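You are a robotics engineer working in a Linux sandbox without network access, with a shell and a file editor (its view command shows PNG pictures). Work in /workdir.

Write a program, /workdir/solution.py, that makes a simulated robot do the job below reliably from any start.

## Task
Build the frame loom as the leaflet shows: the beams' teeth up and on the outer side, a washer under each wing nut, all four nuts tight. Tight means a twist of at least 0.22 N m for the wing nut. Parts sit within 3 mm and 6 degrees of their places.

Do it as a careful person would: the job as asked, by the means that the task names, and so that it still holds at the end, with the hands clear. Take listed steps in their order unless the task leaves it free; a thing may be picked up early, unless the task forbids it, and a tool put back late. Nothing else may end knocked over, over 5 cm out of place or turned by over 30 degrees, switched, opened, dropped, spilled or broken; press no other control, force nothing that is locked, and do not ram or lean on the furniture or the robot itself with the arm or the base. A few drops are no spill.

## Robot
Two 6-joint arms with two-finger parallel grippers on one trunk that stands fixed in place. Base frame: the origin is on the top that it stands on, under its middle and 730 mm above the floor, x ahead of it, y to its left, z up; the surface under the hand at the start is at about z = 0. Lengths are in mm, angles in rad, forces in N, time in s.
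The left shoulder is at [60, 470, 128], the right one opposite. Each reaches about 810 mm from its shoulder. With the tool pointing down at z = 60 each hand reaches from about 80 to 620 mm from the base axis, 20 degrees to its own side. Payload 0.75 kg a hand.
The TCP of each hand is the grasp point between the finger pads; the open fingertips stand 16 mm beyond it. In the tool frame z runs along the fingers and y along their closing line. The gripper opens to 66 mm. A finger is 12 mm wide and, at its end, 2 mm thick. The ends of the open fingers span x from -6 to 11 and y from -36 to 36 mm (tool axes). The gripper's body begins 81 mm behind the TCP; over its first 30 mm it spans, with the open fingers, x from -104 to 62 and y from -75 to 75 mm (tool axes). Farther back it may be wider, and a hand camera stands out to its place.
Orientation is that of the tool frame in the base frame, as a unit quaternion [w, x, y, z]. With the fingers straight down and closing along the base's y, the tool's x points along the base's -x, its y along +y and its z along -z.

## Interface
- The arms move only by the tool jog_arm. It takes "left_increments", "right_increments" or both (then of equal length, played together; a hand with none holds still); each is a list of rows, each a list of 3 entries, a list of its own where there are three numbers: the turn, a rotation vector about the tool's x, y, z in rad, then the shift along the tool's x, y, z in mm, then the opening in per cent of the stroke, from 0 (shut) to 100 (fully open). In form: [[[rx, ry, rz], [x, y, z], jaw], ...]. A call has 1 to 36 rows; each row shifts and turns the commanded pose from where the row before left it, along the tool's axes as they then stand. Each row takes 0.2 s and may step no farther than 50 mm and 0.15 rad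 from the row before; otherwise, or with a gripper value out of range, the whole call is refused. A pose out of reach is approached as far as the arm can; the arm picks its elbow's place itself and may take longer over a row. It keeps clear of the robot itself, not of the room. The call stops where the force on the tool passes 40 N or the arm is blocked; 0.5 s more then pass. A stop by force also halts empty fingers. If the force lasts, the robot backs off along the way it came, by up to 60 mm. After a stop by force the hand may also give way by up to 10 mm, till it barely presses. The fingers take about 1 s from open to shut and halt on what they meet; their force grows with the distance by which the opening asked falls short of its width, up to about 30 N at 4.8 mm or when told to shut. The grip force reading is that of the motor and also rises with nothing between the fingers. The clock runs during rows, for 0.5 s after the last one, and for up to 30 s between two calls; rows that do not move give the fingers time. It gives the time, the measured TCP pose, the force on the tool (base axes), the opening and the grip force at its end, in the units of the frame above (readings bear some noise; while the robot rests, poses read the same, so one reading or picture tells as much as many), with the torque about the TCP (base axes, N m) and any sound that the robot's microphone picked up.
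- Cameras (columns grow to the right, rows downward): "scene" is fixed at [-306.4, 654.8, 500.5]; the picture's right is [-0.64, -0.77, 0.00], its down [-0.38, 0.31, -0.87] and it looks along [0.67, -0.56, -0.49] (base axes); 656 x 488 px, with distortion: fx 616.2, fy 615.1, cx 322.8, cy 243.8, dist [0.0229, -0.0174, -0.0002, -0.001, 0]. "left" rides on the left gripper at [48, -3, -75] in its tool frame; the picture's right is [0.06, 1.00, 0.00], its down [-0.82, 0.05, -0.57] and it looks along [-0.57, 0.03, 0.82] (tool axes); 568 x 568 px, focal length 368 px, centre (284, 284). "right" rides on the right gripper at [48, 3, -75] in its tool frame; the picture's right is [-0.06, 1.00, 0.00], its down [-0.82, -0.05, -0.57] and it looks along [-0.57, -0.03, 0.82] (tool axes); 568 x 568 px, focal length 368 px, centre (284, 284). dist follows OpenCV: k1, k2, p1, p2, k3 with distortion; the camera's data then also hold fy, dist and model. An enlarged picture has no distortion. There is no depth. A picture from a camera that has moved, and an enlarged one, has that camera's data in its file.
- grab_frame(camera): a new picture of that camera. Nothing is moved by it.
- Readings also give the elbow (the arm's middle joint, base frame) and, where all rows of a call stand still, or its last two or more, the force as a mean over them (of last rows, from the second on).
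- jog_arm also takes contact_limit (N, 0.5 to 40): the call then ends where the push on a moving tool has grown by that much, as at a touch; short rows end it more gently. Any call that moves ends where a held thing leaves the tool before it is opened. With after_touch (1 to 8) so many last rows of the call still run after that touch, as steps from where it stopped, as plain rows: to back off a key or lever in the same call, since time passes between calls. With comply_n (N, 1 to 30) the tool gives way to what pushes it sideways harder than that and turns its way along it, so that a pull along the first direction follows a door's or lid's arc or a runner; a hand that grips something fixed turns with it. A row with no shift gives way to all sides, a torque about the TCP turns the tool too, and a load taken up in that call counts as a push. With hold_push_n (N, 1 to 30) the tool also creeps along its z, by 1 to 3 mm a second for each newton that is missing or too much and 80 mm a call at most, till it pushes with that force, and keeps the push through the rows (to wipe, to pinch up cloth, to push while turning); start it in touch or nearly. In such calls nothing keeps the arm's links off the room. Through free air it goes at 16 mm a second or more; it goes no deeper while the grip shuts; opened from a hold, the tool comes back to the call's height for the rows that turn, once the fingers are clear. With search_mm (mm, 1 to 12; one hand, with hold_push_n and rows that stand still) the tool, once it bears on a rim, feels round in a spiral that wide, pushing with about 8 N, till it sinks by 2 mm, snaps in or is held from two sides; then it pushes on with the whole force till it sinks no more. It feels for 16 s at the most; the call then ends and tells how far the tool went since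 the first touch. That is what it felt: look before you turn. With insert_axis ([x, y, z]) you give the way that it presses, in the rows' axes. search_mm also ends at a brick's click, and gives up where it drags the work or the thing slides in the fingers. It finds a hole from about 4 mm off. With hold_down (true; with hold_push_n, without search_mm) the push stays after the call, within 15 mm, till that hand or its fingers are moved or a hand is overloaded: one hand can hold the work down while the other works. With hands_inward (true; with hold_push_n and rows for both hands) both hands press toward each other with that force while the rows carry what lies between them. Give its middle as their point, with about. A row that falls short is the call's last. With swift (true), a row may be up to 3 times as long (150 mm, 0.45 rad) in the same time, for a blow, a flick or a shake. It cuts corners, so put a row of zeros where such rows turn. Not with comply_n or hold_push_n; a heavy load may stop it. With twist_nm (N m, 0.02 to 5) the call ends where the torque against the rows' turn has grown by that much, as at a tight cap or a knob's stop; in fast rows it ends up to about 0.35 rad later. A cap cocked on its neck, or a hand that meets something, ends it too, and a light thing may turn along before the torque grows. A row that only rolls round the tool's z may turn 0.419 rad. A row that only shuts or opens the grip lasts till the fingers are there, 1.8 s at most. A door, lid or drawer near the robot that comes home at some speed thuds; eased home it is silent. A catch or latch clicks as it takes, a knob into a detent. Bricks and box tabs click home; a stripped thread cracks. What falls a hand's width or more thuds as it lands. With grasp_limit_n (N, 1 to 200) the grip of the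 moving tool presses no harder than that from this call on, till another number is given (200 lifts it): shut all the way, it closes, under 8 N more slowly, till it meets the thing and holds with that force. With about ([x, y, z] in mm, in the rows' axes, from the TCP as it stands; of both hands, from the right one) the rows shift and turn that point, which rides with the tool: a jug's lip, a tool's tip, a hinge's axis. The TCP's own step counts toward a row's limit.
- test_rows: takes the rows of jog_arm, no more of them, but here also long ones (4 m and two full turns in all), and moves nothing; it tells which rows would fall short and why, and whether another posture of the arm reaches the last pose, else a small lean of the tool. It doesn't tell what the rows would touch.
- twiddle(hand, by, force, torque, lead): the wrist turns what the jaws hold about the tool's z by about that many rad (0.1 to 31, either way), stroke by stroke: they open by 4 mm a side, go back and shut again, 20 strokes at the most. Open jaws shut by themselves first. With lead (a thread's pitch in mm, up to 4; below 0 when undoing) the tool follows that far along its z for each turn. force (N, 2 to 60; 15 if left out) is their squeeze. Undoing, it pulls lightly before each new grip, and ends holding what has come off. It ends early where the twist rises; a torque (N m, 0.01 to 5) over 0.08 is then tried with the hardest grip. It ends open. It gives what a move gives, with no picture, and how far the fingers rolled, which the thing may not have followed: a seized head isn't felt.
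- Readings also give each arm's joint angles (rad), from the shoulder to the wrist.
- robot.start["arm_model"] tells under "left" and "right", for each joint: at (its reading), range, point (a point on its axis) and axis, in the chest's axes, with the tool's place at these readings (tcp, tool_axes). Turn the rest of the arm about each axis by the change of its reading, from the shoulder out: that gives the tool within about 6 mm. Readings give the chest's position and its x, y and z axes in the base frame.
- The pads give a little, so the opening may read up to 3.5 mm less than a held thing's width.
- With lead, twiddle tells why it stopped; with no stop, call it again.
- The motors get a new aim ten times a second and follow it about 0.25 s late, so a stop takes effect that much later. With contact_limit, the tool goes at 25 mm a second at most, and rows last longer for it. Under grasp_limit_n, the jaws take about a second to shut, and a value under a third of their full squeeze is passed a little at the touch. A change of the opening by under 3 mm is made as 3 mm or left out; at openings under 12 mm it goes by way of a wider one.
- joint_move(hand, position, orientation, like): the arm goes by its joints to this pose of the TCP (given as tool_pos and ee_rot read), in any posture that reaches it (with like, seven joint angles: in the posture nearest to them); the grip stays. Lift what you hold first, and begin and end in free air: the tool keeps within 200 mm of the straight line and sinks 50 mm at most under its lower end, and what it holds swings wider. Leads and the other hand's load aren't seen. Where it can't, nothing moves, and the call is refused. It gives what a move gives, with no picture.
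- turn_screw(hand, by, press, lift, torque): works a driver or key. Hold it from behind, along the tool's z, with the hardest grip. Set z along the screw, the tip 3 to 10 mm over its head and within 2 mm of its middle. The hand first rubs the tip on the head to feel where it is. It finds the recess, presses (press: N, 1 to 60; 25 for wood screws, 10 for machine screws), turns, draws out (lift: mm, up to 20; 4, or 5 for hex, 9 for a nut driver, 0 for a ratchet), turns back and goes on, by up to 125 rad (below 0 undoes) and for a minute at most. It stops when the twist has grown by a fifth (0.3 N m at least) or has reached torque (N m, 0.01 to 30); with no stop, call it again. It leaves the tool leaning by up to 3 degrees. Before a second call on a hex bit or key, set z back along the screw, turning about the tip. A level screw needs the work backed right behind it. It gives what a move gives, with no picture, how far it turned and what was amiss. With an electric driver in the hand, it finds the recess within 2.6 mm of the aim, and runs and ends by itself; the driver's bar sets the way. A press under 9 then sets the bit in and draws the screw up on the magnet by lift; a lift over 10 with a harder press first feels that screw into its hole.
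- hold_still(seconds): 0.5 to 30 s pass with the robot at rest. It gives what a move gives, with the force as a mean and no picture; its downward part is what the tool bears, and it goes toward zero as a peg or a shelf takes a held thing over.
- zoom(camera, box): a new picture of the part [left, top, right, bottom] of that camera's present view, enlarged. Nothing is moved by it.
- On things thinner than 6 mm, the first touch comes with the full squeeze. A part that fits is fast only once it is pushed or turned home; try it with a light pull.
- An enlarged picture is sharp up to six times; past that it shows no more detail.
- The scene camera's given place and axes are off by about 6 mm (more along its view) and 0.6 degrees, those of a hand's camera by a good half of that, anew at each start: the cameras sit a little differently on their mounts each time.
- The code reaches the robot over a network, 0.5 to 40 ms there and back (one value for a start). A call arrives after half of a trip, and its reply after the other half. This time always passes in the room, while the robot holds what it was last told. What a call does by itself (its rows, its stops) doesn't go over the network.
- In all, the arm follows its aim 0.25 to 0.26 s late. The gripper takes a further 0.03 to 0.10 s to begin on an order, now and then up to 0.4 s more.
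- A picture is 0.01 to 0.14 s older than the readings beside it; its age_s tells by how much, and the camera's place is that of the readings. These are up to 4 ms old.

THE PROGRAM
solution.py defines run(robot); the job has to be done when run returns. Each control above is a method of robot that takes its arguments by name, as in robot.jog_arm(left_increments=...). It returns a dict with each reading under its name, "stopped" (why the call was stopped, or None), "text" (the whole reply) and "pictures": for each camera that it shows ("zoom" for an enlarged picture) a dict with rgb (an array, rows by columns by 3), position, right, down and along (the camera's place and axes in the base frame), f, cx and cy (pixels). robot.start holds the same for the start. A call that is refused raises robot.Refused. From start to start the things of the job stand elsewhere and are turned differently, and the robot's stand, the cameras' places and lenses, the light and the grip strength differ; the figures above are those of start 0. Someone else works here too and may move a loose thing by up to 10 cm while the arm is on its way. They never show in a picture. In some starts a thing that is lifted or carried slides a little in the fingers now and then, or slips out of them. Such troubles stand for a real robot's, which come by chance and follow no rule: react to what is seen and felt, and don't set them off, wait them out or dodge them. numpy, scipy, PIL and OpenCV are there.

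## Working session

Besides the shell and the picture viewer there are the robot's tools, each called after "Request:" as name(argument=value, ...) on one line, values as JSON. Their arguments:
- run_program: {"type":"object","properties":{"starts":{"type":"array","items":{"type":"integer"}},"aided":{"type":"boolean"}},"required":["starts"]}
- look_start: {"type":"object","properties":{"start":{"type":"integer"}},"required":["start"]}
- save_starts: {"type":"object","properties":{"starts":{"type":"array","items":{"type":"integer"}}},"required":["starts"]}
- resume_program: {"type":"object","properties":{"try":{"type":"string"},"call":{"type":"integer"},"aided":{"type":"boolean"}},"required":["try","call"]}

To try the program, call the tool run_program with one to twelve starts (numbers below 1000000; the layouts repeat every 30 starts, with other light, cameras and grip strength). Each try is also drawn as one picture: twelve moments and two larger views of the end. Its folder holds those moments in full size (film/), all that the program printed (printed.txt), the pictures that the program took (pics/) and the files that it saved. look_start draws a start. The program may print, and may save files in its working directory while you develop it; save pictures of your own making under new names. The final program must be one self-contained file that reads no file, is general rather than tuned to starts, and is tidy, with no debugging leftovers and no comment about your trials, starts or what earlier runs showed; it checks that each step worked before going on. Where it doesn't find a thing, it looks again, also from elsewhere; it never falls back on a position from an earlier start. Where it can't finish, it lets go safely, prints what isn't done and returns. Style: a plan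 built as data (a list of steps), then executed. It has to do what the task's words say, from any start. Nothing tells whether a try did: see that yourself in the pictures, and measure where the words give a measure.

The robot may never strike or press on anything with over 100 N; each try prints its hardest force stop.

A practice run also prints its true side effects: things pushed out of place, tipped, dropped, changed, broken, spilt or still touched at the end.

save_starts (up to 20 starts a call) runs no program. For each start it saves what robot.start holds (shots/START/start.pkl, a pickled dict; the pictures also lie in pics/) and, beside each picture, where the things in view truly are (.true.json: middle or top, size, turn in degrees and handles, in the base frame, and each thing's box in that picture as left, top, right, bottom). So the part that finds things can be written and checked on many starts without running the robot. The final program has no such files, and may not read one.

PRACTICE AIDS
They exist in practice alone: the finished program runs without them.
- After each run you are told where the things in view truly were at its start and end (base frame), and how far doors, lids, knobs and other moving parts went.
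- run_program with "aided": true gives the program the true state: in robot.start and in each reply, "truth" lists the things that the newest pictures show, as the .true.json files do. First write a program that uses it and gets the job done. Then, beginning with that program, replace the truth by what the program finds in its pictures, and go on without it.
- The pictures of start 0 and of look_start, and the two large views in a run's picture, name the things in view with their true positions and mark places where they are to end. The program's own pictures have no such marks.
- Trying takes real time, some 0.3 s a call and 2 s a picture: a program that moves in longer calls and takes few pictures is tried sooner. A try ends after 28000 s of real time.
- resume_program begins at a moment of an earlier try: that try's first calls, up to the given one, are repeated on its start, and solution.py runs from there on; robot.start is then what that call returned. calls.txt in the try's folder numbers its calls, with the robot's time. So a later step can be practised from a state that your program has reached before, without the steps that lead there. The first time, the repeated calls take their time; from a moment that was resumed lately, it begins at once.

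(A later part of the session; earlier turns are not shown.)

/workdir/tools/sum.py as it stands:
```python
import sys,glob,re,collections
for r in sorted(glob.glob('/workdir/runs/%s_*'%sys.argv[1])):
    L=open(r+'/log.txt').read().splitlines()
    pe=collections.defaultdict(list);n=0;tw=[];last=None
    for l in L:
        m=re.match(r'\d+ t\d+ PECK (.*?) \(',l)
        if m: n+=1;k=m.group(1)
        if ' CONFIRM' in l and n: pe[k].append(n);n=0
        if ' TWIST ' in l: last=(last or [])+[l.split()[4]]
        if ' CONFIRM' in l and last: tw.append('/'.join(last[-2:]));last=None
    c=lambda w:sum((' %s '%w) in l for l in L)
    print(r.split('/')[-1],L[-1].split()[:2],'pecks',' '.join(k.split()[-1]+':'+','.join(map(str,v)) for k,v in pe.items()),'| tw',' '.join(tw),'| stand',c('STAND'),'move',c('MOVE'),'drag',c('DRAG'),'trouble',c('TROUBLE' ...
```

Request:
run_program(starts=[69,70,71,72,73,74,75,76,77,78,79,80])

```text
start 69: the program ran to its end; ended at 1545 s after 1161 calls; force stops 0; side effects: none; picture: runs/045_start69/film.png
truly, at the start (base frame, mm): loom frame middle [404.0, 103.0, 23.0], turned -93.0 degrees; warp beam middle [379.0, 294.0, 12.0], turned -92.0 degrees; warp beam middle [406.0, 374.0, 12.0], turned -88.0 degrees; washer middle [296.0, -119.0, 17.0], turned 87.0 degrees; washer middle [340.0, -121.0, 17.0], turned 87.0 degrees; washer middle [384.0, -123.0, 17.0], turned 87.0 degrees; washer middle [428.0, -125.0, 17.0], turned 87.0 degrees; heddle block middle [166.0, 201.0, 20.0], turned 33.0 degrees; heddle block middle [193.0, 37.0, 20.0], turned -93.0 degrees; heddle bar middle [392.0, 486.0, 12.0], turned -96.0 degrees; lease stick middle [243.0, 199.0, 5.0], turned 2.0 degrees; wing nut middle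 [264.0, 93.0, 6.0], turned 9.0 degrees; wing nut middle [392.0, -196.0, 15.0], turned -69.0 degrees; wing nut middle [194.0, -88.0, 7.0], turned -17.0 degrees; wing nut middle [532.0, -189.0, 7.0], turned -7.0 degrees; parts board middle [361.0, -154.0, 8.0], turned -93.0 degrees
truly, at the end (base frame, mm): loom frame middle [377.0, 269.0, 23.0], turned -95.0 degrees; warp beam middle [388.0, 399.0, 31.0], turned 85.0 degrees; warp beam middle [366.0, 140.0, 31.0], turned -95.0 degrees; washer middle [449.0, 133.0, 37.0], turned -6.0 degrees; heddle block middle [290.0, 252.0, 40.0], turned 85.0 degrees; heddle block middle [459.0, 237.0, 40.0], turned 85.0 degrees; heddle bar middle [374.0, 244.0, 52.0], turned -95.0 degrees; lease stick middle [382.0, 329.0, 25.0], turned 85.0 degrees; wing nut middle [304.0, 406.0, 46.0], turned 172.0 degrees; wing nut middle [280.0, 147.0, 47.0], turned 27.0 degrees; wing nut middle [473.0, 391.0, 46.0], turned 84.0 degrees; wing nut middle [450.0, 132.0, 46.0], turned 55.0 degrees; kit box left lid wing middle [260.0, -546.0, 2.0], turned to 0.0 degrees (shut 90.0, open 0.0); kit box lid flap middle [370.0, -458.0, 2.0], turned to 0.0 degrees (shut 90.0, open 0.0); kit box lid middle [370.0, -549.0, 2.0], turned to 0.0 degrees (shut 90.0, open 0.0); kit box left back ear middle [249.0, -646.0, 2.0], turned to 0.0 degrees (shut 90.0, open 0.0)
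truly, parts that move: kit box left lid wing turns from 90 (shut) to 0 (open) degrees: 0 at the start, 0 to 0 on the way, 0 at the end; kit box lid flap turns from 90 (shut) to 0 (open) degrees: 0 at the start, 0 to 0 on the way, 0 at the end; kit box lid turns from 90 (shut) to 0 (open) degrees: 0 at the start, 0 to 0 on the way, 0 at the end; kit box left back ear turns from 90 (shut) to 0 (open) degrees: 0 at the start, 0 to 0 on the way, 0 at the end
wing nut 1: the fingers missed the wing nut
wing nut 1: the wing nut is not where it was
wing nut 3: the wing nut does not lie as it seemed to
wing nut 4: the wing nut does not lie as it seemed to

start 70: the program ran to its end; ended at 1570 s after 1215 calls; force stops 0; side effects: none; picture: runs/045_start70/film.png
truly, at the start (base frame, mm): loom frame middle [396.0, 110.0, 23.0], turned -88.0 degrees; warp beam middle [423.0, 305.0, 12.0], turned -87.0 degrees; warp beam middle [458.0, 381.0, 12.0], turned -95.0 degrees; washer middle [344.0, -106.0, 17.0], turned 95.0 degrees; washer middle [388.0, -102.0, 17.0], turned 95.0 degrees; washer middle [432.0, -99.0, 17.0], turned 95.0 degrees; washer middle [476.0, -95.0, 17.0], turned 95.0 degrees; heddle block middle [116.0, 139.0, 20.0], turned -4.0 degrees; heddle block middle [214.0, -39.0, 20.0], turned 30.0 degrees; heddle bar middle [333.0, 474.0, 12.0], turned -69.0 degrees; lease stick middle [193.0, 159.0, 5.0], turned -169.0 degrees; wing nut middle [256.0, 88.0, 7.0], turned -111.0 degrees; wing nut middle [243.0, -136.0, 7.0], turned -45.0 degrees; wing nut middle [436.0, -282.0, 7.0], turned -87.0 degrees; wing nut middle [269.0, -247.0, 7.0], turned -105.0 degrees; parts board middle [413.0, -132.0, 8.0], turned -85.0 degrees
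truly, at the end (base frame, mm): loom frame middle [382.0, 256.0, 23.0], turned -103.0 degrees; warp beam middle [411.0, 384.0, 31.0], turned 77.0 degrees; warp beam middle [353.0, 130.0, 31.0], turned -103.0 degrees; washer middle [493.0, 364.0, 37.0], turned -66.0 degrees; washer middle [328.0, 402.0, 37.0], turned 48.0 degrees; washer middle [435.0, 111.0, 37.0], turned 9.0 degrees; washer middle [270.0, 149.0, 37.0], turned -85.0 degrees; heddle block middle [293.0, 252.0, 40.0], turned -103.0 degrees; heddle block middle [459.0, 213.0, 40.0], turned 77.0 degrees; heddle bar middle [376.0, 233.0, 52.0], turned -103.0 degrees; lease stick middle [395.0, 315.0, 25.0], turned -103.0 degrees; wing nut middle [328.0, 402.0, 46.0], turned -14.0 degrees; wing nut middle [494.0, 364.0, 46.0], turned 77.0 degrees; wing nut middle [435.0, 111.0, 47.0], turned 50.0 degrees; wing nut middle [270.0, 149.0, 47.0], turned -160.0 degrees; kit box left lid wing middle [260.0, -546.0, 2.0], turned to 0.0 degrees (shut 90.0, open 0.0)
truly, parts that move: kit box lid flap turns from 90 (shut) to 0 (open) degrees: 0 at the start, 0 to 0 on the way, 0 at the end; kit box left lid wing turns from 90 (shut) to 0 (open) degrees: 0 at the start, 0 to 0 on the way, 0 at the end

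start 71: the program ran to its end; ended at 1677 s after 1305 calls; force stops 0; side effects: none; picture: runs/045_start71/film.png
truly, at the start (base frame, mm): loom frame middle [383.0, 101.0, 23.0], turned -87.0 degrees; warp beam middle [310.0, 315.0, 12.0], turned -84.0 degrees; warp beam middle [379.0, 392.0, 12.0], turned -90.0 degrees; washer middle [347.0, -132.0, 17.0], turned 88.0 degrees; washer middle [391.0, -133.0, 17.0], turned 88.0 degrees; washer middle [435.0, -135.0, 17.0], turned 88.0 degrees; washer middle [479.0, -137.0, 17.0], turned 88.0 degrees; heddle block middle [161.0, -113.0, 20.0], turned -170.0 degrees; heddle block middle [659.0, -179.0, 20.0], turned 110.0 degrees; heddle bar middle [431.0, 453.0, 12.0], turned 91.0 degrees; lease stick middle [137.0, 84.0, 5.0], turned 159.0 degrees; wing nut middle [491.0, -176.0, 15.0], turned 44.0 degrees; wing nut middle [292.0, -180.0, 7.0], turned -119.0 degrees; wing nut middle [496.0, -285.0, 7.0], turned 154.0 degrees; wing nut middle [377.0, -77.0, 7.0], turned -13.0 degrees; kit box back wall middle [370.0, -645.0, 2.0], turned to -0.0 degrees (shut 90.0, open 0.0)
truly, at the end (base frame, mm): loom frame middle [319.0, 191.0, 23.0], turned -101.0 degrees; warp beam middle [343.0, 318.0, 31.0], turned 79.0 degrees; warp beam middle [294.0, 64.0, 31.0], turned -101.0 degrees; heddle block middle [397.0, 151.0, 40.0], turned -101.0 degrees; heddle block middle [230.0, 183.0, 40.0], turned 79.0 degrees; heddle bar middle [314.0, 167.0, 52.0], turned 79.0 degrees; lease stick middle [330.0, 250.0, 25.0], turned -101.0 degrees; wing nut middle [211.0, 80.0, 47.0], turned 24.0 degrees; wing nut middle [427.0, 303.0, 46.0], turned 47.0 degrees; wing nut middle [378.0, 47.0,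 47.0], turned 70.0 degrees; wing nut middle [260.0, 335.0, 47.0], turned -39.0 degrees; kit box left lid wing middle [260.0, -546.0, 2.0], turned to 0.0 degrees (shut 90.0, open 0.0); kit box lid flap middle [370.0, -458.0, 2.0], turned to 0.0 degrees (shut 90.0, open 0.0); kit box lid middle [370.0, -549.0, 2.0], turned to 0.0 degrees (shut 90.0, open 0.0); kit box left back ear middle [249.0, -646.0, 2.0], turned to 0.0 degrees (shut 90.0, open 0.0); kit box back wall middle [370.0, -645.0, 2.0], turned to -0.0 degrees (shut 90.0, open 0.0)
truly, parts that move: kit box back wall turns from 90 (shut) to 0 (open) degrees: -0 at the start, -0 to -0 on the way, -0 at the end; kit box left lid wing turns from 90 (shut) to 0 (open) degrees: 0 at the start, 0 to 0 on the way, 0 at the end; kit box lid flap turns from 90 (shut) to 0 (open) degrees: 0 at the start, 0 to 0 on the way, 0 at the end; kit box lid turns from 90 (shut) to 0 (open) degrees: 0 at the start, 0 to 0 on the way, 0 at the end; kit box left back ear turns from 90 (shut) to 0 (open) degrees: 0 at the start, 0 to 0 on the way, 0 at the end
wing nut 4: the wing nut is not where it was
heddle block 1: the heddle block is not where it was

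start 72: the program ran to its end; ended at 1578 s after 1188 calls; force stops 0; side effects: none; picture: runs/045_start72/film.png
truly, at the start (base frame, mm): loom frame middle [374.0, 100.0, 23.0], turned -94.0 degrees; warp beam middle [401.0, 311.0, 12.0], turned -92.0 degrees; warp beam middle [370.0, 376.0, 12.0], turned -92.0 degrees; washer middle [358.0, -116.0, 17.0], turned 92.0 degrees; washer middle [402.0, -114.0, 17.0], turned 92.0 degrees; washer middle [446.0, -113.0, 17.0], turned 92.0 degrees; washer middle [490.0, -111.0, 17.0], turned 92.0 degrees; heddle block middle [153.0, -4.0, 20.0], turned 31.0 degrees; heddle block middle [235.0, -208.0, 20.0], turned 98.0 degrees; heddle bar middle [303.0, 441.0, 12.0], turned -84.0 degrees; lease stick middle [192.0, 217.0, 5.0], turned 8.0 degrees; wing nut middle [175.0, -91.0, 7.0], turned -167.0 degrees; wing nut middle [357.0, -257.0, 7.0], turned 99.0 degrees; wing nut middle [523.0, -161.0, 7.0], turned -174.0 degrees; wing nut middle [186.0, -159.0, 7.0], turned 156.0 degrees; leaflet middle [626.0, 91.0, 133.0], turned -90.0 degrees
truly, at the end (base frame, mm): loom frame middle [337.0, 214.0, 23.0], turned -99.0 degrees; warp beam middle [357.0, 342.0, 31.0], turned 81.0 degrees; warp beam middle [315.0, 86.0, 31.0], turned -99.0 degrees; washer middle [399.0, 72.0, 37.0], turned 175.0 degrees; heddle block middle [249.0, 203.0, 40.0], turned -99.0 degrees; heddle block middle [417.0, 176.0, 40.0], turned -99.0 degrees; heddle bar middle [331.0, 190.0, 52.0], turned -99.0 degrees; lease stick middle [347.0, 273.0, 25.0], turned 81.0 degrees; wing nut middle [274.0, 356.0, 46.0], turned 142.0 degrees; wing nut middle [232.0, 100.0, 47.0], turned -164.0 degrees; wing nut middle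 [399.0, 72.0, 46.0], turned -108.0 degrees; wing nut middle [442.0, 329.0, 46.0], turned -140.0 degrees; kit box left lid wing middle [260.0, -546.0, 2.0], turned to 0.0 degrees (shut 90.0, open 0.0); kit box lid flap middle [370.0, -458.0, 2.0], turned to 0.0 degrees (shut 90.0, open 0.0); kit box lid middle [370.0, -549.0, 2.0], turned to 0.0 degrees (shut 90.0, open 0.0); kit box left back ear middle [249.0, -646.0, 2.0], turned to 0.0 degrees (shut 90.0, open 0.0)
truly, parts that move: kit box left lid wing turns from 90 (shut) to 0 (open) degrees: 0 at the start, 0 to 0 on the way, 0 at the end; kit box lid flap turns from 90 (shut) to 0 (open) degrees: 0 at the start, 0 to 0 on the way, 0 at the end; kit box lid turns from 90 (shut) to 0 (open) degrees: 0 at the start, 0 to 0 on the way, 0 at the end; kit box left back ear turns from 90 (shut) to 0 (open) degrees: 0 at the start, 0 to 0 on the way, 0 at the end
wing nut 4: the fingers missed the wing nut
wing nut 4: there is no room to take the wing nut
wing nut 4: stopped in row 1 (right hand): the held thing left the tool; the commanded pose is now the measured one
wing nut 4: the wing nut does not lie as it seemed to

start 73: the program ran to its end; ended at 1543 s after 1178 calls; force stops 0; side effects: none; picture: runs/045_start73/film.png
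truly, at the start (base frame, mm): loom frame middle [363.0, 79.0, 23.0], turned -88.0 degrees; warp beam middle [330.0, 305.0, 12.0], turned 79.0 degrees; warp beam middle [390.0, 371.0, 12.0], turned -90.0 degrees; washer middle [344.0, -128.0, 17.0], turned 90.0 degrees; washer middle [388.0, -128.0, 17.0], turned 90.0 degrees; washer middle [432.0, -128.0, 17.0], turned 90.0 degrees; washer middle [476.0, -128.0, 17.0], turned 90.0 degrees; heddle block middle [257.0, -172.0, 20.0], turned -163.0 degrees; heddle block middle [328.0, -315.0, 20.0], turned -93.0 degrees; heddle bar middle [384.0, 431.0, 12.0], turned -94.0 degrees; lease stick middle [186.0, 86.0, 5.0], turned -19.0 degrees; wing nut middle [160.0, -10.0, 16.0], turned -92.0 degrees; wing nut middle [289.0, -238.0, 7.0], turned -35.0 degrees; wing nut middle [199.0, -59.0, 7.0], turned 22.0 degrees; wing nut middle [536.0, -183.0, 7.0], turned -18.0 degrees; parts board middle [410.0, -160.0, 8.0], turned -90.0 degrees
truly, at the end (base frame, mm): loom frame middle [295.0, 177.0, 23.0], turned -101.0 degrees; warp beam middle [320.0, 304.0, 31.0], turned 79.0 degrees; warp beam middle [270.0, 49.0, 31.0], turned -101.0 degrees; washer middle [188.0, 66.0, 37.0], turned -40.0 degrees; washer middle [403.0, 288.0, 37.0], turned 139.0 degrees; washer middle [237.0, 320.0, 37.0], turned -158.0 degrees; washer middle [354.0, 33.0, 37.0], turned -99.0 degrees; heddle block middle [207.0, 169.0, 40.0], turned -101.0 degrees; heddle block middle [374.0, 136.0, 40.0], turned 79.0 degrees; heddle bar middle [291.0, 152.0, 52.0], turned -101.0 degrees; lease stick middle [307.0, 235.0, 25.0], turned -101.0 degrees; wing nut middle [354.0, 33.0, 46.0], turned 21.0 degrees; wing nut middle [404.0, 288.0,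 46.0], turned 49.0 degrees; wing nut middle [237.0, 321.0, 47.0], turned -39.0 degrees; wing nut middle [187.0, 65.0, 47.0], turned 22.0 degrees; kit box left lid wing middle [259.0, -546.0, 2.0], turned to 0.0 degrees (shut 90.0, open 0.0)
truly, parts that move: kit box lid flap turns from 90 (shut) to 0 (open) degrees: 0 at the start, 0 to 0 on the way, 0 at the end; kit box left lid wing turns from 90 (shut) to 0 (open) degrees: 0 at the start, 0 to 0 on the way, 0 at the end; kit box lid turns from 90 (shut) to 0 (open) degrees: 0 at the start, 0 to 0 on the way, 0 at the end
wing nut 2: the wing nut does not lie as it seemed to
wing nut 3: the wing nut does not lie as it seemed to
wing nut 4: the wing nut does not lie as it seemed to

start 74: the program ran to its end; ended at 4739 s after 2845 calls; force stops 0; side effects: none; picture: runs/045_start74/film.png
truly, at the start (base frame, mm): loom frame middle [396.0, 214.0, 23.0], turned -88.0 degrees; warp beam middle [402.0, 407.0, 12.0], turned -93.0 degrees; warp beam middle [257.0, 570.0, 12.0], turned 90.0 degrees; washer middle [352.0, -18.0, 17.0], turned 81.0 degrees; washer middle [395.0, -25.0, 17.0], turned 81.0 degrees; washer middle [439.0, -31.0, 17.0], turned 81.0 degrees; washer middle [482.0, -38.0, 17.0], turned 81.0 degrees; heddle block middle [133.0, 0.0, 20.0], turned 62.0 degrees; heddle block middle [264.0, 155.0, 20.0], turned 88.0 degrees; heddle bar middle [336.0, 482.0, 12.0], turned -79.0 degrees; lease stick middle [132.0, 282.0, 5.0], turned -47.0 degrees; wing nut middle [248.0, -140.0, 7.0], turned 28.0 degrees; wing nut middle [473.0, -93.0, 15.0], turned -129.0 degrees; wing nut middle [486.0, -180.0, 7.0], turned 27.0 degrees; wing nut middle [226.0, 28.0, 7.0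], turned -169.0 degrees; parts board middle [412.0, -60.0, 8.0], turned -99.0 degrees
truly, at the end (base frame, mm): loom frame middle [384.0, 255.0, 23.0], turned -87.0 degrees; warp beam middle [378.0, 385.0, 32.0], turned 93.0 degrees; warp beam middle [257.0, 570.0, 12.0], turned 90.0 degrees; washer middle [352.0, -18.0, 17.0], turned 81.0 degrees; washer middle [395.0, -25.0, 17.0], turned 81.0 degrees; washer middle [439.0, -31.0, 17.0], turned 81.0 degrees; washer middle [482.0, -38.0, 17.0], turned 81.0 degrees; heddle block middle [133.0, 0.0, 20.0], turned 62.0 degrees; heddle block middle [264.0, 155.0, 20.0], turned 88.0 degrees; heddle bar middle [336.0, 482.0, 12.0], turned -79.0 degrees; lease stick middle [132.0, 282.0, 5.0], turned -47.0 degrees; wing nut middle [248.0, -140.0, 7.0], turned 28.0 degrees; wing nut middle [473.0, -93.0, 15.0], turned -129.0 degrees; wing nut middle [486.0, -180.0, 7.0], turned 27.0 degrees; wing nut middle [226.0, 28.0, 7.0], turned -169.0 degrees; kit box left lid wing middle [259.0, -446.0, 2.0], turned to 0.0 degrees (shut 90.0, open 0.0)
truly, parts that move: kit box lid flap turns from 90 (shut) to 0 (open) degrees: 0 at the start, 0 to 0 on the way, 0 at the end; kit box lid turns from 90 (shut) to 0 (open) degrees: 0 at the start, 0 to 0 on the way, 0 at the end; kit box left lid wing turns from 90 (shut) to 0 (open) degrees: 0 at the start, 0 to 0 on the way, 0 at the end
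second warp beam: no warp beam can be taken
second warp beam: no warp beam can be taken
second warp beam: no warp beam can be taken
second warp beam: no warp beam can be taken
second warp beam: no warp beam can be taken
second warp beam: no warp beam can be taken
second warp beam: no warp beam can be taken
second warp beam: no warp beam can be taken
second warp beam: no warp beam can be taken
second warp beam: no warp beam can be taken
second warp beam: no warp beam can be taken
second warp beam: no warp beam can be taken
second warp beam: no warp beam can be taken
second warp beam: no warp beam can be taken
second warp beam: no warp beam can be taken
second warp beam: no warp beam can be taken
second warp beam: no warp beam can be taken
second warp beam: no warp beam can be taken
second warp beam: no warp beam can be taken
second warp beam: no warp beam can be taken
second warp beam: no warp beam can be taken
second warp beam: no warp beam can be taken
second warp beam: no warp beam can be taken
second warp beam: no warp beam can be taken
second warp beam: no warp beam can be taken
second warp beam: no warp beam can be taken
second warp beam: no warp beam can be taken
second warp beam: no warp beam can be taken
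second warp beam: no warp beam can be taken
second warp beam: no warp beam can be taken
FAILED second warp beam

start 75: the program ran to its end; ended at 1545 s after 1167 calls; force stops 0; side effects: none; picture: runs/045_start75/film.png
truly, at the start (base frame, mm): loom frame middle [293.0, 152.0, 23.0], turned -84.0 degrees; warp beam middle [337.0, 359.0, 12.0], turned 86.0 degrees; warp beam middle [428.0, 422.0, 12.0], turned -86.0 degrees; washer middle [299.0, -84.0, 17.0], turned 98.0 degrees; washer middle [343.0, -78.0, 17.0], turned 98.0 degrees; washer middle [387.0, -72.0, 17.0], turned 98.0 degrees; washer middle [430.0, -66.0, 17.0], turned 98.0 degrees; heddle block middle [402.0, -230.0, 20.0], turned -152.0 degrees; heddle block middle [131.0, -214.0, 20.0], turned -164.0 degrees; heddle bar middle [406.0, 508.0, 12.0], turned -106.0 degrees; wing nut middle [278.0, -152.0, 7.0], turned -110.0 degrees; wing nut middle [463.0, -128.0, 9.0], turned -86.0 degrees; wing nut middle [153.0, -147.0, 7.0], turned 83.0 degrees; wing nut middle [401.0, -115.0, 15.0], turned 108.0 degrees; parts board middle [369.0, -107.0, 8.0], turned -82.0 degrees; leaflet middle [577.0, 170.0, 133.0], turned -91.0 degrees
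truly, at the end (base frame, mm): loom frame middle [280.0, 167.0, 23.0], turned -77.0 degrees; warp beam middle [251.0, 293.0, 31.0], turned 103.0 degrees; warp beam middle [309.0, 40.0, 31.0], turned -77.0 degrees; washer middle [168.0, 274.0, 37.0], turned -115.0 degrees; washer middle [334.0, 312.0, 37.0], turned 165.0 degrees; washer middle [227.0, 21.0, 37.0], turned -47.0 degrees; washer middle [391.0, 59.0, 37.0], turned 107.0 degrees; heddle block middle [368.0, 161.0, 40.0], turned 103.0 degrees; heddle block middle [203.0, 124.0, 40.0], turned -77.0 degrees; heddle bar middle [284.0, 142.0, 52.0], turned -77.0 degrees; lease stick middle [267.0, 225.0, 25.0], turned 103.0 degrees; wing nut middle [334.0, 312.0, 47.0], turned -12.0 degrees; wing nut middle [392.0, 59.0, 47.0], turned 50.0 degrees; wing nut middle [226.0, 21.0, 47.0], turned -162.0 degrees; wing nut middle [168.0, 274.0, 46.0], turned 138.0 degrees; kit box left lid wing middle [209.0, -496.0, 2.0], turned to 0.0 degrees (shut 90.0, open 0.0)
truly, parts that move: kit box left lid wing turns from 90 (shut) to 0 (open) degrees: 0 at the start, 0 to 0 on the way, 0 at the end; kit box lid turns from 90 (shut) to 0 (open) degrees: 0 at the start, 0 to 0 on the way, 0 at the end; kit box lid flap turns from 90 (shut) to 0 (open) degrees: 0 at the start, 0 to 0 on the way, 0 at the end
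wing nut 4: the wing nut does not lie as it seemed to

start 76: the program ran to its end; ended at 1567 s after 1196 calls; force stops 0; side effects: none; picture: runs/045_start76/film.png
truly, at the start (base frame, mm): loom frame middle [348.0, 164.0, 23.0], turned -81.0 degrees; warp beam middle [339.0, 369.0, 12.0], turned -89.0 degrees; warp beam middle [377.0, 435.0, 12.0], turned -83.0 degrees; washer middle [314.0, -107.0, 17.0], turned 82.0 degrees; washer middle [358.0, -113.0, 17.0], turned 82.0 degrees; washer middle [402.0, -119.0, 17.0], turned 82.0 degrees; washer middle [445.0, -124.0, 17.0], turned 82.0 degrees; heddle block middle [239.0, -37.0, 20.0], turned -13.0 degrees; heddle block middle [87.0, 57.0, 20.0], turned -19.0 degrees; heddle bar middle [385.0, 542.0, 12.0], turned 111.0 degrees; lease stick middle [135.0, 278.0, 5.0], turned -139.0 degrees; wing nut middle [211.0, -155.0, 7.0], turned 19.0 degrees; wing nut middle [129.0, -120.0, 7.0], turned -27.0 degrees; wing nut middle [315.0, -68.0, 9.0], turned -2.0 degrees; wing nut middle [94.0, -86.0, 7.0], turned 173.0 degrees; parts board middle [376.0, -147.0, 8.0], turned -98.0 degrees
truly, at the end (base frame, mm): loom frame middle [322.0, 204.0, 23.0], turned -95.0 degrees; warp beam middle [335.0, 333.0, 31.0], turned 85.0 degrees; warp beam middle [310.0, 74.0, 31.0], turned -95.0 degrees; washer middle [226.0, 82.0, 37.0], turned -36.0 degrees; washer middle [395.0, 67.0, 37.0], turned -6.0 degrees; heddle block middle [235.0, 187.0, 40.0], turned 85.0 degrees; heddle block middle [405.0, 171.0, 40.0], turned -95.0 degrees; heddle bar middle [319.0, 179.0, 52.0], turned 85.0 degrees; lease stick middle [329.0, 263.0, 25.0], turned -95.0 degrees; wing nut middle [419.0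, 325.0, 46.0], turned -126.0 degrees; wing nut middle [226.0, 82.0, 47.0], turned -153.0 degrees; wing nut middle [395.0, 66.0, 46.0], turned 23.0 degrees; wing nut middle [250.0, 341.0, 47.0], turned 148.0 degrees; kit box left lid wing middle [209.0, -496.0, 2.0], turned to 0.0 degrees (shut 90.0, open 0.0); kit box lid middle [320.0, -499.0, 2.0], turned to 0.0 degrees (shut 90.0, open 0.0); kit box lid flap middle [320.0, -408.0, 2.0], turned to 0.0 degrees (shut 90.0, open 0.0)
truly, parts that move: kit box lid flap turns from 90 (shut) to 0 (open) degrees: 0 at the start, 0 to 0 on the way, 0 at the end; kit box left lid wing turns from 90 (shut) to 0 (open) degrees: 0 at the start, 0 to 0 on the way, 0 at the end; kit box lid turns from 90 (shut) to 0 (open) degrees: 0 at the start, 0 to 0 on the way, 0 at the end
wing nut 3: the wing nut is not where it was
wing nut 4: the wing nut does not lie as it seemed to

start 77: the program ran to its end; ended at 1567 s after 1208 calls; force stops 0; side effects: none; picture: runs/045_start77/film.png
truly, at the start (base frame, mm): loom frame middle [393.0, 123.0, 23.0], turned -92.0 degrees; warp beam middle [390.0, 309.0, 12.0], turned -90.0 degrees; warp beam middle [395.0, 361.0, 12.0], turned -88.0 degrees; washer middle [272.0, -139.0, 17.0], turned 115.0 degrees; washer middle [312.0, -121.0, 17.0], turned 115.0 degrees; washer middle [352.0, -102.0, 17.0], turned 115.0 degrees; washer middle [392.0, -84.0, 17.0], turned 115.0 degrees; heddle block middle [176.0, -38.0, 20.0], turned -152.0 degrees; heddle block middle [218.0, 97.0, 20.0], turned 60.0 degrees; heddle bar middle [353.0, 460.0, 12.0], turned 69.0 degrees; lease stick middle [196.0, 296.0, 5.0], turned -138.0 degrees; wing nut middle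 [152.0, 48.0, 7.0], turned 118.0 degrees; wing nut middle [543.0, -195.0, 7.0], turned 107.0 degrees; wing nut middle [184.0, -236.0, 7.0], turned 168.0 degrees; wing nut middle [429.0, -272.0, 7.0], turned 30.0 degrees; parts board middle [345.0, -141.0, 8.0], turned -65.0 degrees
truly, at the end (base frame, mm): loom frame middle [351.0, 235.0, 23.0], turned -94.0 degrees; warp beam middle [360.0, 364.0, 31.0], turned 86.0 degrees; warp beam middle [341.0, 106.0, 31.0], turned -94.0 degrees; washer middle [426.0, 99.0, 37.0], turned -33.0 degrees; heddle block middle [434.0, 203.0, 40.0], turned 85.0 degrees; heddle block middle [264.0, 217.0, 40.0], turned -95.0 degrees; heddle bar middle [348.0, 210.0, 52.0], turned 85.0 degrees; lease stick middle [355.0, 295.0, 25.0], turned 85.0 degrees; wing nut middle [276.0, 371.0, 47.0], turned 146.0 degrees; wing nut middle [426.0, 99.0, 46.0], turned 54.0 degrees; wing nut middle [445.0, 358.0, 47.0], turned -122.0 degrees; wing nut middle [256.0, 112.0, 47.0], turned -151.0 degrees; kit box left lid wing middle [259.0, -546.0, 2.0], turned to 0.0 degrees (shut 90.0, open 0.0); kit box lid flap middle [370.0, -458.0, 2.0], turned to 0.0 degrees (shut 90.0, open 0.0); kit box lid middle [370.0, -549.0, 2.0], turned to 0.0 degrees (shut 90.0, open 0.0); kit box left back ear middle [249.0, -646.0, 2.0], turned to 0.0 degrees (shut 90.0, open 0.0)
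truly, parts that move: kit box left lid wing turns from 90 (shut) to 0 (open) degrees: 0 at the start, 0 to 0 on the way, 0 at the end; kit box lid flap turns from 90 (shut) to 0 (open) degrees: 0 at the start, 0 to 0 on the way, 0 at the end; kit box lid turns from 90 (shut) to 0 (open) degrees: 0 at the start, 0 to 0 on the way, 0 at the end; kit box left back ear turns from 90 (shut) to 0 (open) degrees: 0 at the start, 0 to 0 on the way, 0 at the end
wing nut 3: the wing nut does not lie as it seemed to

start 78: the program ran to its end; ended at 1663 s after 1195 calls; force stops 0; side effects: none; picture: runs/045_start78/film.png
truly, at the start (base frame, mm): loom frame middle [397.0, 94.0, 23.0], turned -98.0 degrees; warp beam middle [343.0, 337.0, 12.0], turned -97.0 degrees; warp beam middle [490.0, 398.0, 12.0], turned 179.0 degrees; washer middle [277.0, -125.0, 17.0], turned 84.0 degrees; washer middle [321.0, -130.0, 17.0], turned 84.0 degrees; washer middle [365.0, -134.0, 17.0], turned 84.0 degrees; washer middle [409.0, -139.0, 17.0], turned 84.0 degrees; heddle block middle [163.0, -25.0, 20.0], turned -22.0 degrees; heddle block middle [228.0, 25.0, 20.0], turned -176.0 degrees; heddle bar middle [313.0, 472.0, 12.0], turned 75.0 degrees; lease stick middle [205.0, 189.0, 5.0], turned -4.0 degrees; wing nut middle [571.0, -198.0, 7.0], turned -62.0 degrees; wing nut middle [197.0, 93.0, 16.0], turned -140.0 degrees; wing nut middle [447.0, -288.0, 7.0], turned -35.0 degrees; wing nut middle [529.0, -274.0, 7.0], turned -29.0 degrees; parts board middle [340.0, -164.0, 8.0], turned -96.0 degrees
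truly, at the end (base frame, mm): loom frame middle [362.0, 250.0, 23.0], turned -89.0 degrees; warp beam middle [360.0, 379.0, 31.0], turned 91.0 degrees; warp beam middle [364.0, 120.0, 31.0], turned -89.0 degrees; washer middle [449.0, 121.0, 37.0], turned 153.0 degrees; washer middle [280.0, 118.0, 37.0], turned 129.0 degrees; washer middle [445.0, 381.0, 37.0], turned -29.0 degrees; washer middle [275.0, 378.0, 37.0], turned 24.0 degrees; heddle block middle [448.0, 226.0, 40.0], turned -89.0 degrees; heddle block middle [277.0, 223.0, 40.0], turned 91.0 degrees; heddle bar middle [363.0, 225.0, 52.0], turned 91.0 degrees; lease stick middle [362.0, 310.0, 25.0], turned -89.0 degrees; wing nut middle [445.0, 381.0, 47.0], turned -115.0 degrees; wing nut middle [275.0, 378.0, 46.0], turned 151.0 degrees; wing nut middle [279.0, 118.0, 47.0], turned 35.0 degrees; wing nut middle [449.0, 121.0, 46.0], turned 64.0 degrees; kit box left lid wing middle [260.0, -546.0, 2.0], turned to 0.0 degrees (shut 90.0, open 0.0)
truly, parts that move: kit box lid flap turns from 90 (shut) to 0 (open) degrees: 0 at the start, 0 to 0 on the way, 0 at the end; kit box left lid wing turns from 90 (shut) to 0 (open) degrees: 0 at the start, 0 to 0 on the way, 0 at the end; kit box lid turns from 90 (shut) to 0 (open) degrees: 0 at the start, 0 to 0 on the way, 0 at the end
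wing nut 1: the wing nut is not where it was
wing nut 2: stopped in row 3 (right hand): the held thing left the tool; the commanded pose is now the measured one
lease stick: the lease stick is not where it was

start 79: the program ran to its end; ended at 1833 s after 1353 calls; force stops 0; side effects: none; picture: runs/045_start79/film.png
truly, at the start (base frame, mm): loom frame middle [394.0, 126.0, 23.0], turned -89.0 degrees; warp beam middle [390.0, 309.0, 12.0], turned -90.0 degrees; warp beam middle [198.0, 203.0, 12.0], turned 3.0 degrees; washer middle [318.0, -129.0, 17.0], turned 100.0 degrees; washer middle [362.0, -121.0, 17.0], turned 100.0 degrees; washer middle [405.0, -113.0, 17.0], turned 100.0 degrees; washer middle [448.0, -105.0, 17.0], turned 100.0 degrees; heddle block middle [504.0, -290.0, 20.0], turned -10.0 degrees; heddle block middle [235.0, -140.0, 20.0], turned 45.0 degrees; heddle bar middle [500.0, 469.0, 12.0], turned 66.0 degrees; lease stick middle [265.0, 400.0, 5.0], turned 75.0 degrees; wing nut middle [226.0, -254.0, 7.0], turned -36.0 degrees; wing nut middle [352.0, -238.0, 7.0], turned 173.0 degrees; wing nut middle [333.0, -84.0, 9.0], turned -107.0 degrees; wing nut middle [196.0, -52.0, 7.0], turned 31.0 degrees; leaflet middle [624.0, 125.0, 133.0], turned -94.0 degrees
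truly, at the end (base frame, mm): loom frame middle [347.0, 229.0, 23.0], turned -91.0 degrees; warp beam middle [350.0, 359.0, 31.0], turned 89.0 degrees; warp beam middle [344.0, 100.0, 31.0], turned -92.0 degrees; washer middle [259.0, 102.0, 37.0], turned 149.0 degrees; washer middle [429.0, 98.0, 37.0], turned 179.0 degrees; heddle block middle [431.0, 202.0, 40.0], turned -92.0 degrees; heddle block middle [261.0, 207.0, 40.0], turned 88.0 degrees; heddle bar middle [345.0, 205.0, 52.0], turned 88.0 degrees; lease stick middle [348.0, 289.0, 25.0], turned -91.0 degrees; wing nut middle [435.0, 357.0, 46.0], turned 59.0 degrees; wing nut middle [429.0, 97.0, 47.0], turned -119.0 degrees; wing nut middle [259.0, 101.0, 47.0], turned -146.0 degrees; wing nut middle [265.0, 361.0, 47.0], turned 150.0 degrees; kit box left lid wing middle [260.0, -546.0, 2.0], turned to 0.0 degrees (shut 90.0, open 0.0); kit box lid flap middle [370.0, -458.0, 2.0], turned to 0.0 degrees (shut 90.0, open 0.0); kit box lid middle [370.0, -549.0, 2.0], turned to 0.0 degrees (shut 90.0, open 0.0)
truly, parts that move: kit box left lid wing turns from 90 (shut) to 0 (open) degrees: 0 at the start, 0 to 0 on the way, 0 at the end; kit box right lid wing turns from 90 (shut) to 0 (open) degrees: 0 at the start, 0 to 0 on the way, 0 at the end; kit box lid flap turns from 90 (shut) to 0 (open) degrees: 0 at the start, 0 to 0 on the way, 0 at the end; kit box lid turns from 90 (shut) to 0 (open) degrees: 0 at the start, 0 to 0 on the way, 0 at the end
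wing nut 2: the wing nut does not lie as it seemed to
wing nut 2: the wing nut does not lie as it seemed to
wing nut 2: the wing nut is not where it was
wing nut 3: the wing nut does not lie as it seemed to
wing nut 4: stopped in row 3 (right hand): the held thing left the tool; the commanded pose is now the measured one
wing nut 4: the wing nut does not lie as it seemed to
wing nut 4: stopped in row 2 (right hand): the held thing left the tool; the commanded pose is now the measured one

start 80: the program ran to its end; ended at 1539 s after 1164 calls; force stops 0; side effects: none; picture: runs/045_start80/film.png
truly, at the start (base frame, mm): loom frame middle [416.0, 133.0, 23.0], turned -92.0 degrees; warp beam middle [345.0, 480.0, 12.0], turned 83.0 degrees; warp beam middle [372.0, 367.0, 12.0], turned -88.0 degrees; washer middle [335.0, -72.0, 17.0], turned 81.0 degrees; washer middle [378.0, -80.0, 17.0], turned 81.0 degrees; washer middle [421.0, -87.0, 17.0], turned 81.0 degrees; washer middle [465.0, -94.0, 17.0], turned 81.0 degrees; heddle block middle [110.0, 54.0, 20.0], turned 142.0 degrees; heddle block middle [259.0, 10.0, 20.0], turned -146.0 degrees; heddle bar middle [412.0, 421.0, 12.0], turned -92.0 degrees; lease stick middle [157.0, 272.0, 5.0], turned 99.0 degrees; wing nut middle [192.0, -233.0, 7.0], turned -50.0 degrees; wing nut middle [237.0, -108.0, 7.0], turned 24.0 degrees; wing nut middle [197.0, -142.0, 7.0], turned -98.0 degrees; wing nut middle [438.0, -176.0, 15.0], turned -45.0 degrees; parts board middle [394.0, -115.0, 8.0], turned -99.0 degrees
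truly, at the end (base frame, mm): loom frame middle [369.0, 243.0, 23.0], turned -94.0 degrees; warp beam middle [360.0, 114.0, 31.0], turned -94.0 degrees; warp beam middle [379.0, 373.0, 31.0], turned 86.0 degrees; washer middle [275.0, 120.0, 37.0], turned 145.0 degrees; washer middle [464.0, 366.0, 37.0], turned -32.0 degrees; washer middle [294.0, 379.0, 37.0], turned 27.0 degrees; washer middle [444.0, 107.0, 37.0], turned 176.0 degrees; heddle block middle [452.0, 211.0, 40.0], turned -94.0 degrees; heddle block middle [283.0, 225.0, 40.0], turned 86.0 degrees; heddle bar middle [366.0, 218.0, 52.0], turned -94.0 degrees; lease stick middle [374.0, 303.0, 25.0], turned -95.0 degrees; wing nut middle [444.0, 107.0, 47.0], turned -120.0 degrees; wing nut middle [295.0, 379.0, 47.0], turned 180.0 degrees; wing nut middle [464.0, 366.0, 47.0], turned 89.0 degrees; wing nut middle [275.0, 120.0, 47.0], turned 29.0 degrees; kit box left lid wing middle [260.0, -546.0, 2.0], turned to 0.0 degrees (shut 90.0, open 0.0)
truly, parts that move: kit box lid flap turns from 90 (shut) to 0 (open) degrees: 0 at the start, 0 to 0 on the way, 0 at the end; kit box left lid wing turns from 90 (shut) to 0 (open) degrees: 0 at the start, 0 to 0 on the way, 0 at the end
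wing nut 3: the fingers missed the wing nut
```

```bash
cd /workdir; grep -vE "creep" runs/045_start74/log.txt | head -70 | cut -c1-170; python3 tools/sum.py 045 2>&1 | cut -c1-260; cat dev/rp.py
```

```text
90 t143 SAVED 0 cpu 8 rss 194
90 t143 missing ['warp beam']
90 t143 STEP first warp beam
90 t143 travel left (403.4 401.2 64.7|6.4 179.9 0.6) room 14.00 1
93 t150 fit warp beam share 0.89 firm 0.75 377 [0.66 0.37 -0.12 -0.08 0.26 0.21]
98 t156 ALIGN 1.45 -0.73
98 t156 grip error (-1.2 -0.8 0.7|0.1 -0.2 0.2)
99 t158 opening 29.10 30
99 t158 travel left (449.2 370.2 85.2|180.0 2.7 -0.3) room 14.00 3
104 t166 fit warp beam share 0.86 firm 0.63 301 [-0.53 -0.27 -0.12 0.02 -0.11 0.42]
104 t166 in hand (3.3 0.3 18.5|126.7 -127.6 -0.3)
105 t166 fit frame share 0.99 firm 0.97 194 [0.05 0.24 -0.04 -0.00 0.02 -0.06]
110 t171 ALIGN 2.10 -0.95
115 t177 ALIGN 1.29 -0.68
120 t182 ALIGN 0.87 0.41
121 t185 PECK warp beam (0, 0) 6.94 [-0.30 -0.60 0.10]
122 t187 HOME 0 0.51 [-0.60 -0.60 1.50]
127 t191 fit frame share 0.94 firm 0.83 171 [0.06 0.30 0.27 0.00 -0.05 0.15]
127 t191 fit warp beam share 0.77 firm 0.74 280 [0.94 0.34 0.35 0.10 -0.18 -0.06]
127 t191 CONFIRM warp beam True (0.3 -1.0 0.3|-0.2 -0.1 -0.1) 20.00
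127 t191 SAVED 1 cpu 9 rss 194
127 t191 STEP frame within reach
127 t191 travel left (319.7 289.2 260.7|-45.8 -154.0 -8.1) room 14.00 1
130 t197 FRAME (393.0 209.0 0.2|0.0 -0.0 -88.2) -> (383.0 259.0 0.0|0.0 0.0 -88.2)
130 t197 travel left (477.6 223.5 69.3|125.2 129.3 0.0) room 14.00 1
133 t200 fit frame share 0.98 firm 0.94 375 [-0.18 0.17 0.17 0.17 0.01 -0.10]
138 t206 ALIGN 0.61 -0.28
138 t206 grip error (0.5 -0.3 0.3|0.1 0.2 -0.3)
139 t207 opening 27.60 28
145 t213 fit frame share 0.98 firm 0.94 354 [-0.12 -0.45 0.33 0.20 0.07 0.36]
145 t213 SAVED 2 cpu 10 rss 194
145 t213 STEP second warp beam
145 t213 travel left (326.0 133.0 361.0|124.0 -98.1 33.2) room 14.00 1
148 t220 doubt wing nut 0.72 0.58 0.96
148 t220 doubt wing nut 0.72 0.61 0.90
148 t220 travel left (433.0 257.0 311.0|170.2 -7.0 53.7) room 14.00 1
152 t231 travel left (326.0 377.0 341.0|-172.2 -8.7 -46.1) room 14.00 1
155 t233 travel left (189.0 205.0 312.0|158.4 -56.1 35.1) room 14.00 1
158 t236 travel left (176.0 109.0 295.0|25.6 -163.2 3.4) room 14.00 1
161 t244 travel left (337.0 220.0 325.0|64.6 168.0 0.0) room 14.00 1
164 t247 doubt wing nut 0.77 0.64 0.77
164 t247 doubt wing nut 0.67 0.63 0.96
164 t247 doubt wing nut 0.58 0.50 0.76
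164 t247 travel left (260.0 470.0 230.0|0.1 -180.0 0.0) room 14.00 1
165 t250 travel right (326.0 -133.0 361.0|-123.9 -98.1 -33.2) room 14.00 1
168 t254 doubt wing nut 0.67 0.56 0.85
168 t254 doubt wing nut 0.61 0.55 0.96
168 t254 travel right (433.0 -257.0 311.0|-170.2 -7.1 -53.7) room 14.00 1
172 t265 doubt wing nut 0.72 0.52 0.85
172 t265 doubt wing nut 0.69 0.39 0.62
172 t265 travel right (326.0 -377.0 341.0|172.2 -8.6 46.2) room 14.00 1
175 t268 doubt wing nut 0.66 0.36 0.48
175 t268 travel right (189.0 -205.0 312.0|-158.4 -56.2 -35.1) room 14.00 1
178 t270 doubt wing nut 0.77 0.64 0.97
178 t270 doubt wing nut 0.70 0.61 0.96
178 t270 travel right (176.0 -109.0 295.0|-25.6 -163.2 -3.4) room 14.00 1
181 t279 doubt wing nut 0.71 0.58 0.78
181 t279 doubt wing nut 0.67 0.46 0.46
181 t279 travel right (337.0 -220.0 325.0|64.6 -168.0 0.0) room 14.00 1
184 t283 doubt wing nut 0.70 0.59 0.91
184 t283 doubt wing nut 0.74 0.58 0.82
184 t283 doubt wing nut 0.69 0.42 0.56
184 t283 travel right (260.0 -470.0 230.0|0.1 -180.0 0.0) room 14.00 1
185 t285 travel left (390.0 190.0 205.0|-124.6 -114.5 4.5) room 14.00 1
188 t290 doubt wing nut 0.67 0.57 0.58
188 t290 travel left (340.0 150.0 205.0|17.4 -177.5 -15.5) room 14.00 1
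191 t294 travel left (300.0 230.0 140.0|63.5 153.3 -8.4) room 14.00 1
194 t297 travel left (290.0 110.0 160.0|-21.7 -160.6 17.9) room 14.00 1
197 t300 travel left (320.0 140.0 150.0|101.0 129.4 15.9) room 14.00 1
200 t304 doubt wing nut 0.71 0.62 0.80
045_start69 ['1160', 't1543'] pecks beam:1,1 washer:1,1,1,1 nut:1,1,1,1 stick:1 block:1,1 bar:1 | tw 0.32/0.41 0.31/0.34 0.34/0.35 0.35/0.42 | stand 7 move 2 drag 0 trouble 4
045_start70 ['1214', 't1568'] pecks beam:1,6 washer:2,1,1,1 nut:1,1,1,1 stick:1 block:1,1 bar:1 | tw 0.32/0.39 0.31/0.35 0.31/0.37 0.29/0.36 | stand 4 move 1 drag 0 trouble 0
045_start71 ['1304', 't1674'] pecks beam:3,1 washer:1,1,1,1 nut:1,3,2,1 stick:1 block:1,2 bar:1 | tw 0.32/0.33 0.38/0.45 0.33/0.34 0.29/0.33 | stand 6 move 3 drag 0 trouble 2
045_start72 ['1187', 't1575'] pecks beam:1,1 washer:1,1,1,1 nut:1,1,1,1 stick:1 block:1,1 bar:1 | tw 0.33/0.39 0.46/0.56 0.29/0.33 0.31/0.38 | stand 6 move 5 drag 0 trouble 4
045_start73 ['1177', 't1540'] pecks beam:1,1 washer:1,1,1,1 nut:1,1,1,1 stick:1 block:1,1 bar:1 | tw 0.33/0.37 0.37/0.37 0.32/0.34 0.35/0.40 | stand 4 move 5 drag 0 trouble 3
045_start74 ['2844', 't4736'] pecks beam:1 | tw  | stand 0 move 0 drag 0 trouble 30
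045_start75 ['1166', 't1542'] pecks beam:1,1 washer:1,1,1,1 nut:1,1,1,1 stick:1 block:1,1 bar:1 | tw 0.32/0.42 0.29/0.33 0.30/0.37 0.29/0.35 | stand 4 move 3 drag 1 trouble 1
045_start76 ['1195', 't1564'] pecks beam:1,4 washer:1,1,1,1 nut:1,1,1,1 stick:1 block:1,3 bar:1 | tw 0.29/0.36 0.31/0.35 0.35/0.36 0.37/0.39 | stand 5 move 2 drag 1 trouble 2
045_start77 ['1207', 't1565'] pecks beam:1,1 washer:1,1,1,2 nut:1,1,1,1 stick:1 block:1,3 bar:1 | tw 0.33/0.36 0.31/0.35 0.30/0.36 0.32/0.39 | stand 5 move 4 drag 0 trouble 1
045_start78 ['1194', 't1661'] pecks beam:1,1 washer:1,1,1,2 nut:1,1,1,1 stick:1 block:1,1 bar:1 | tw 0.34/0.33 0.29/0.37 0.32/0.34 0.32/0.40 | stand 6 move 1 drag 0 trouble 3
045_start79 ['1352', 't1831'] pecks beam:1,1 washer:1,1,2,1 nut:1,1,1,1 stick:1 block:1,2 bar:1 | tw 0.31/0.38 0.33/0.37 0.29/0.34 0.33/0.33 | stand 9 move 9 drag 0 trouble 7
045_start80 ['1163', 't1536'] pecks beam:2,1 washer:2,1,1,1 nut:1,1,1,1 stick:1 block:1,1 bar:1 | tw 0.28/0.35 0.31/0.32 0.30/0.35 0.31/0.32 | stand 5 move 1 drag 0 trouble 1
exec(open('/workdir/dev/base.py').read())
import re
from PIL import Image
def note(*a): pass
class R0:
    n=0
def picture(run,call):
    d='/workdir/runs/'+run
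    cs=[int(l.split()[0]) for l in open(d+'/calls.txt') if l.split()[-1] in('zoom','grab_frame')]
    ps=[p for p in sorted(glob.glob(d+'/pics/*.png'),key=lambda p:int(os.path.basename(p).split('_')[0])) if not os.path.basename(p).startswith('000')]
    ps=ps[len(ps)-len(cs):] if len(ps)>=len(cs) else ps
    k=max(i for i,c in enumerate(cs) if c<=call);p=ps[k]
    j=json.load(open(p[:-4]+'.json'));j['rgb']=np.array(Image.open(p).convert('RGB'));return j,p
def state(run,call):
    d='/workdir/runs/'+run
    s=[(int(l.split()[0]),l.split()[3]) for l in open(d+'/log.txt') if ' SAVED ' in l]
    i=[x for x in s if x[0]<=call][-1][1]
    job=load(Loom,R0(),d+'/state_%s.pkl'%i)
    for t in job.things:
        for k,v in dict(fell=False,propped=False,missed_at=[]).items(): vars(t).setdefault(k,v)
    return job
def view_at(job,run,call,opening=66,side='left'):
    pic,p=picture(run,call);arm=getattr(job,side)
    read=camera_pose(pic)@inv(arm.given_mount);v=View(pic,arm.grey)
    v.q,v.opening=arm.joints_of(shift(*-np.median(arm.skews,0))@read),opening
    return arm.place(v)
def parse(s):
    v=list(map(float,re.findall(r'-?\d+\.\d+',s)));return pose(rot(rad(v[3:6])),v[:3])
def show_edges(f,v,k=1):
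    im=cv2.resize(v.rgb,None,fx=k,fy=k)
    for e in f.edges:
        m=misses(e,f.T)[0];at=v.pixels(apply(f.T,e['X']))[0]
        for p,w,mm,l in zip(at,e['weight'],m,e['leeway']):
            cv2.circle(im,tuple(((p+.5)*k-.5).round().astype(int).tolist()),1,(255,0,0) if w==0 else (0,255,0) if abs(mm)<l else (0,0,255),-1)
    return im
TRACE=[]
```

```bash
cd /workdir; python3 -c "
import cv2,glob
f=sorted(glob.glob('runs/045_start74/film/*'));print(f[:3],len(f))
im=cv2.imread(f[0]);print(im.shape);cv2.imwrite('tmp/a.jpg',im)"
```

```text
['runs/045_start74/film/00_0s.png', 'runs/045_start74/film/01_88s.png', 'runs/045_start74/film/02_187s.png'] 12
(400, 640, 3)
```

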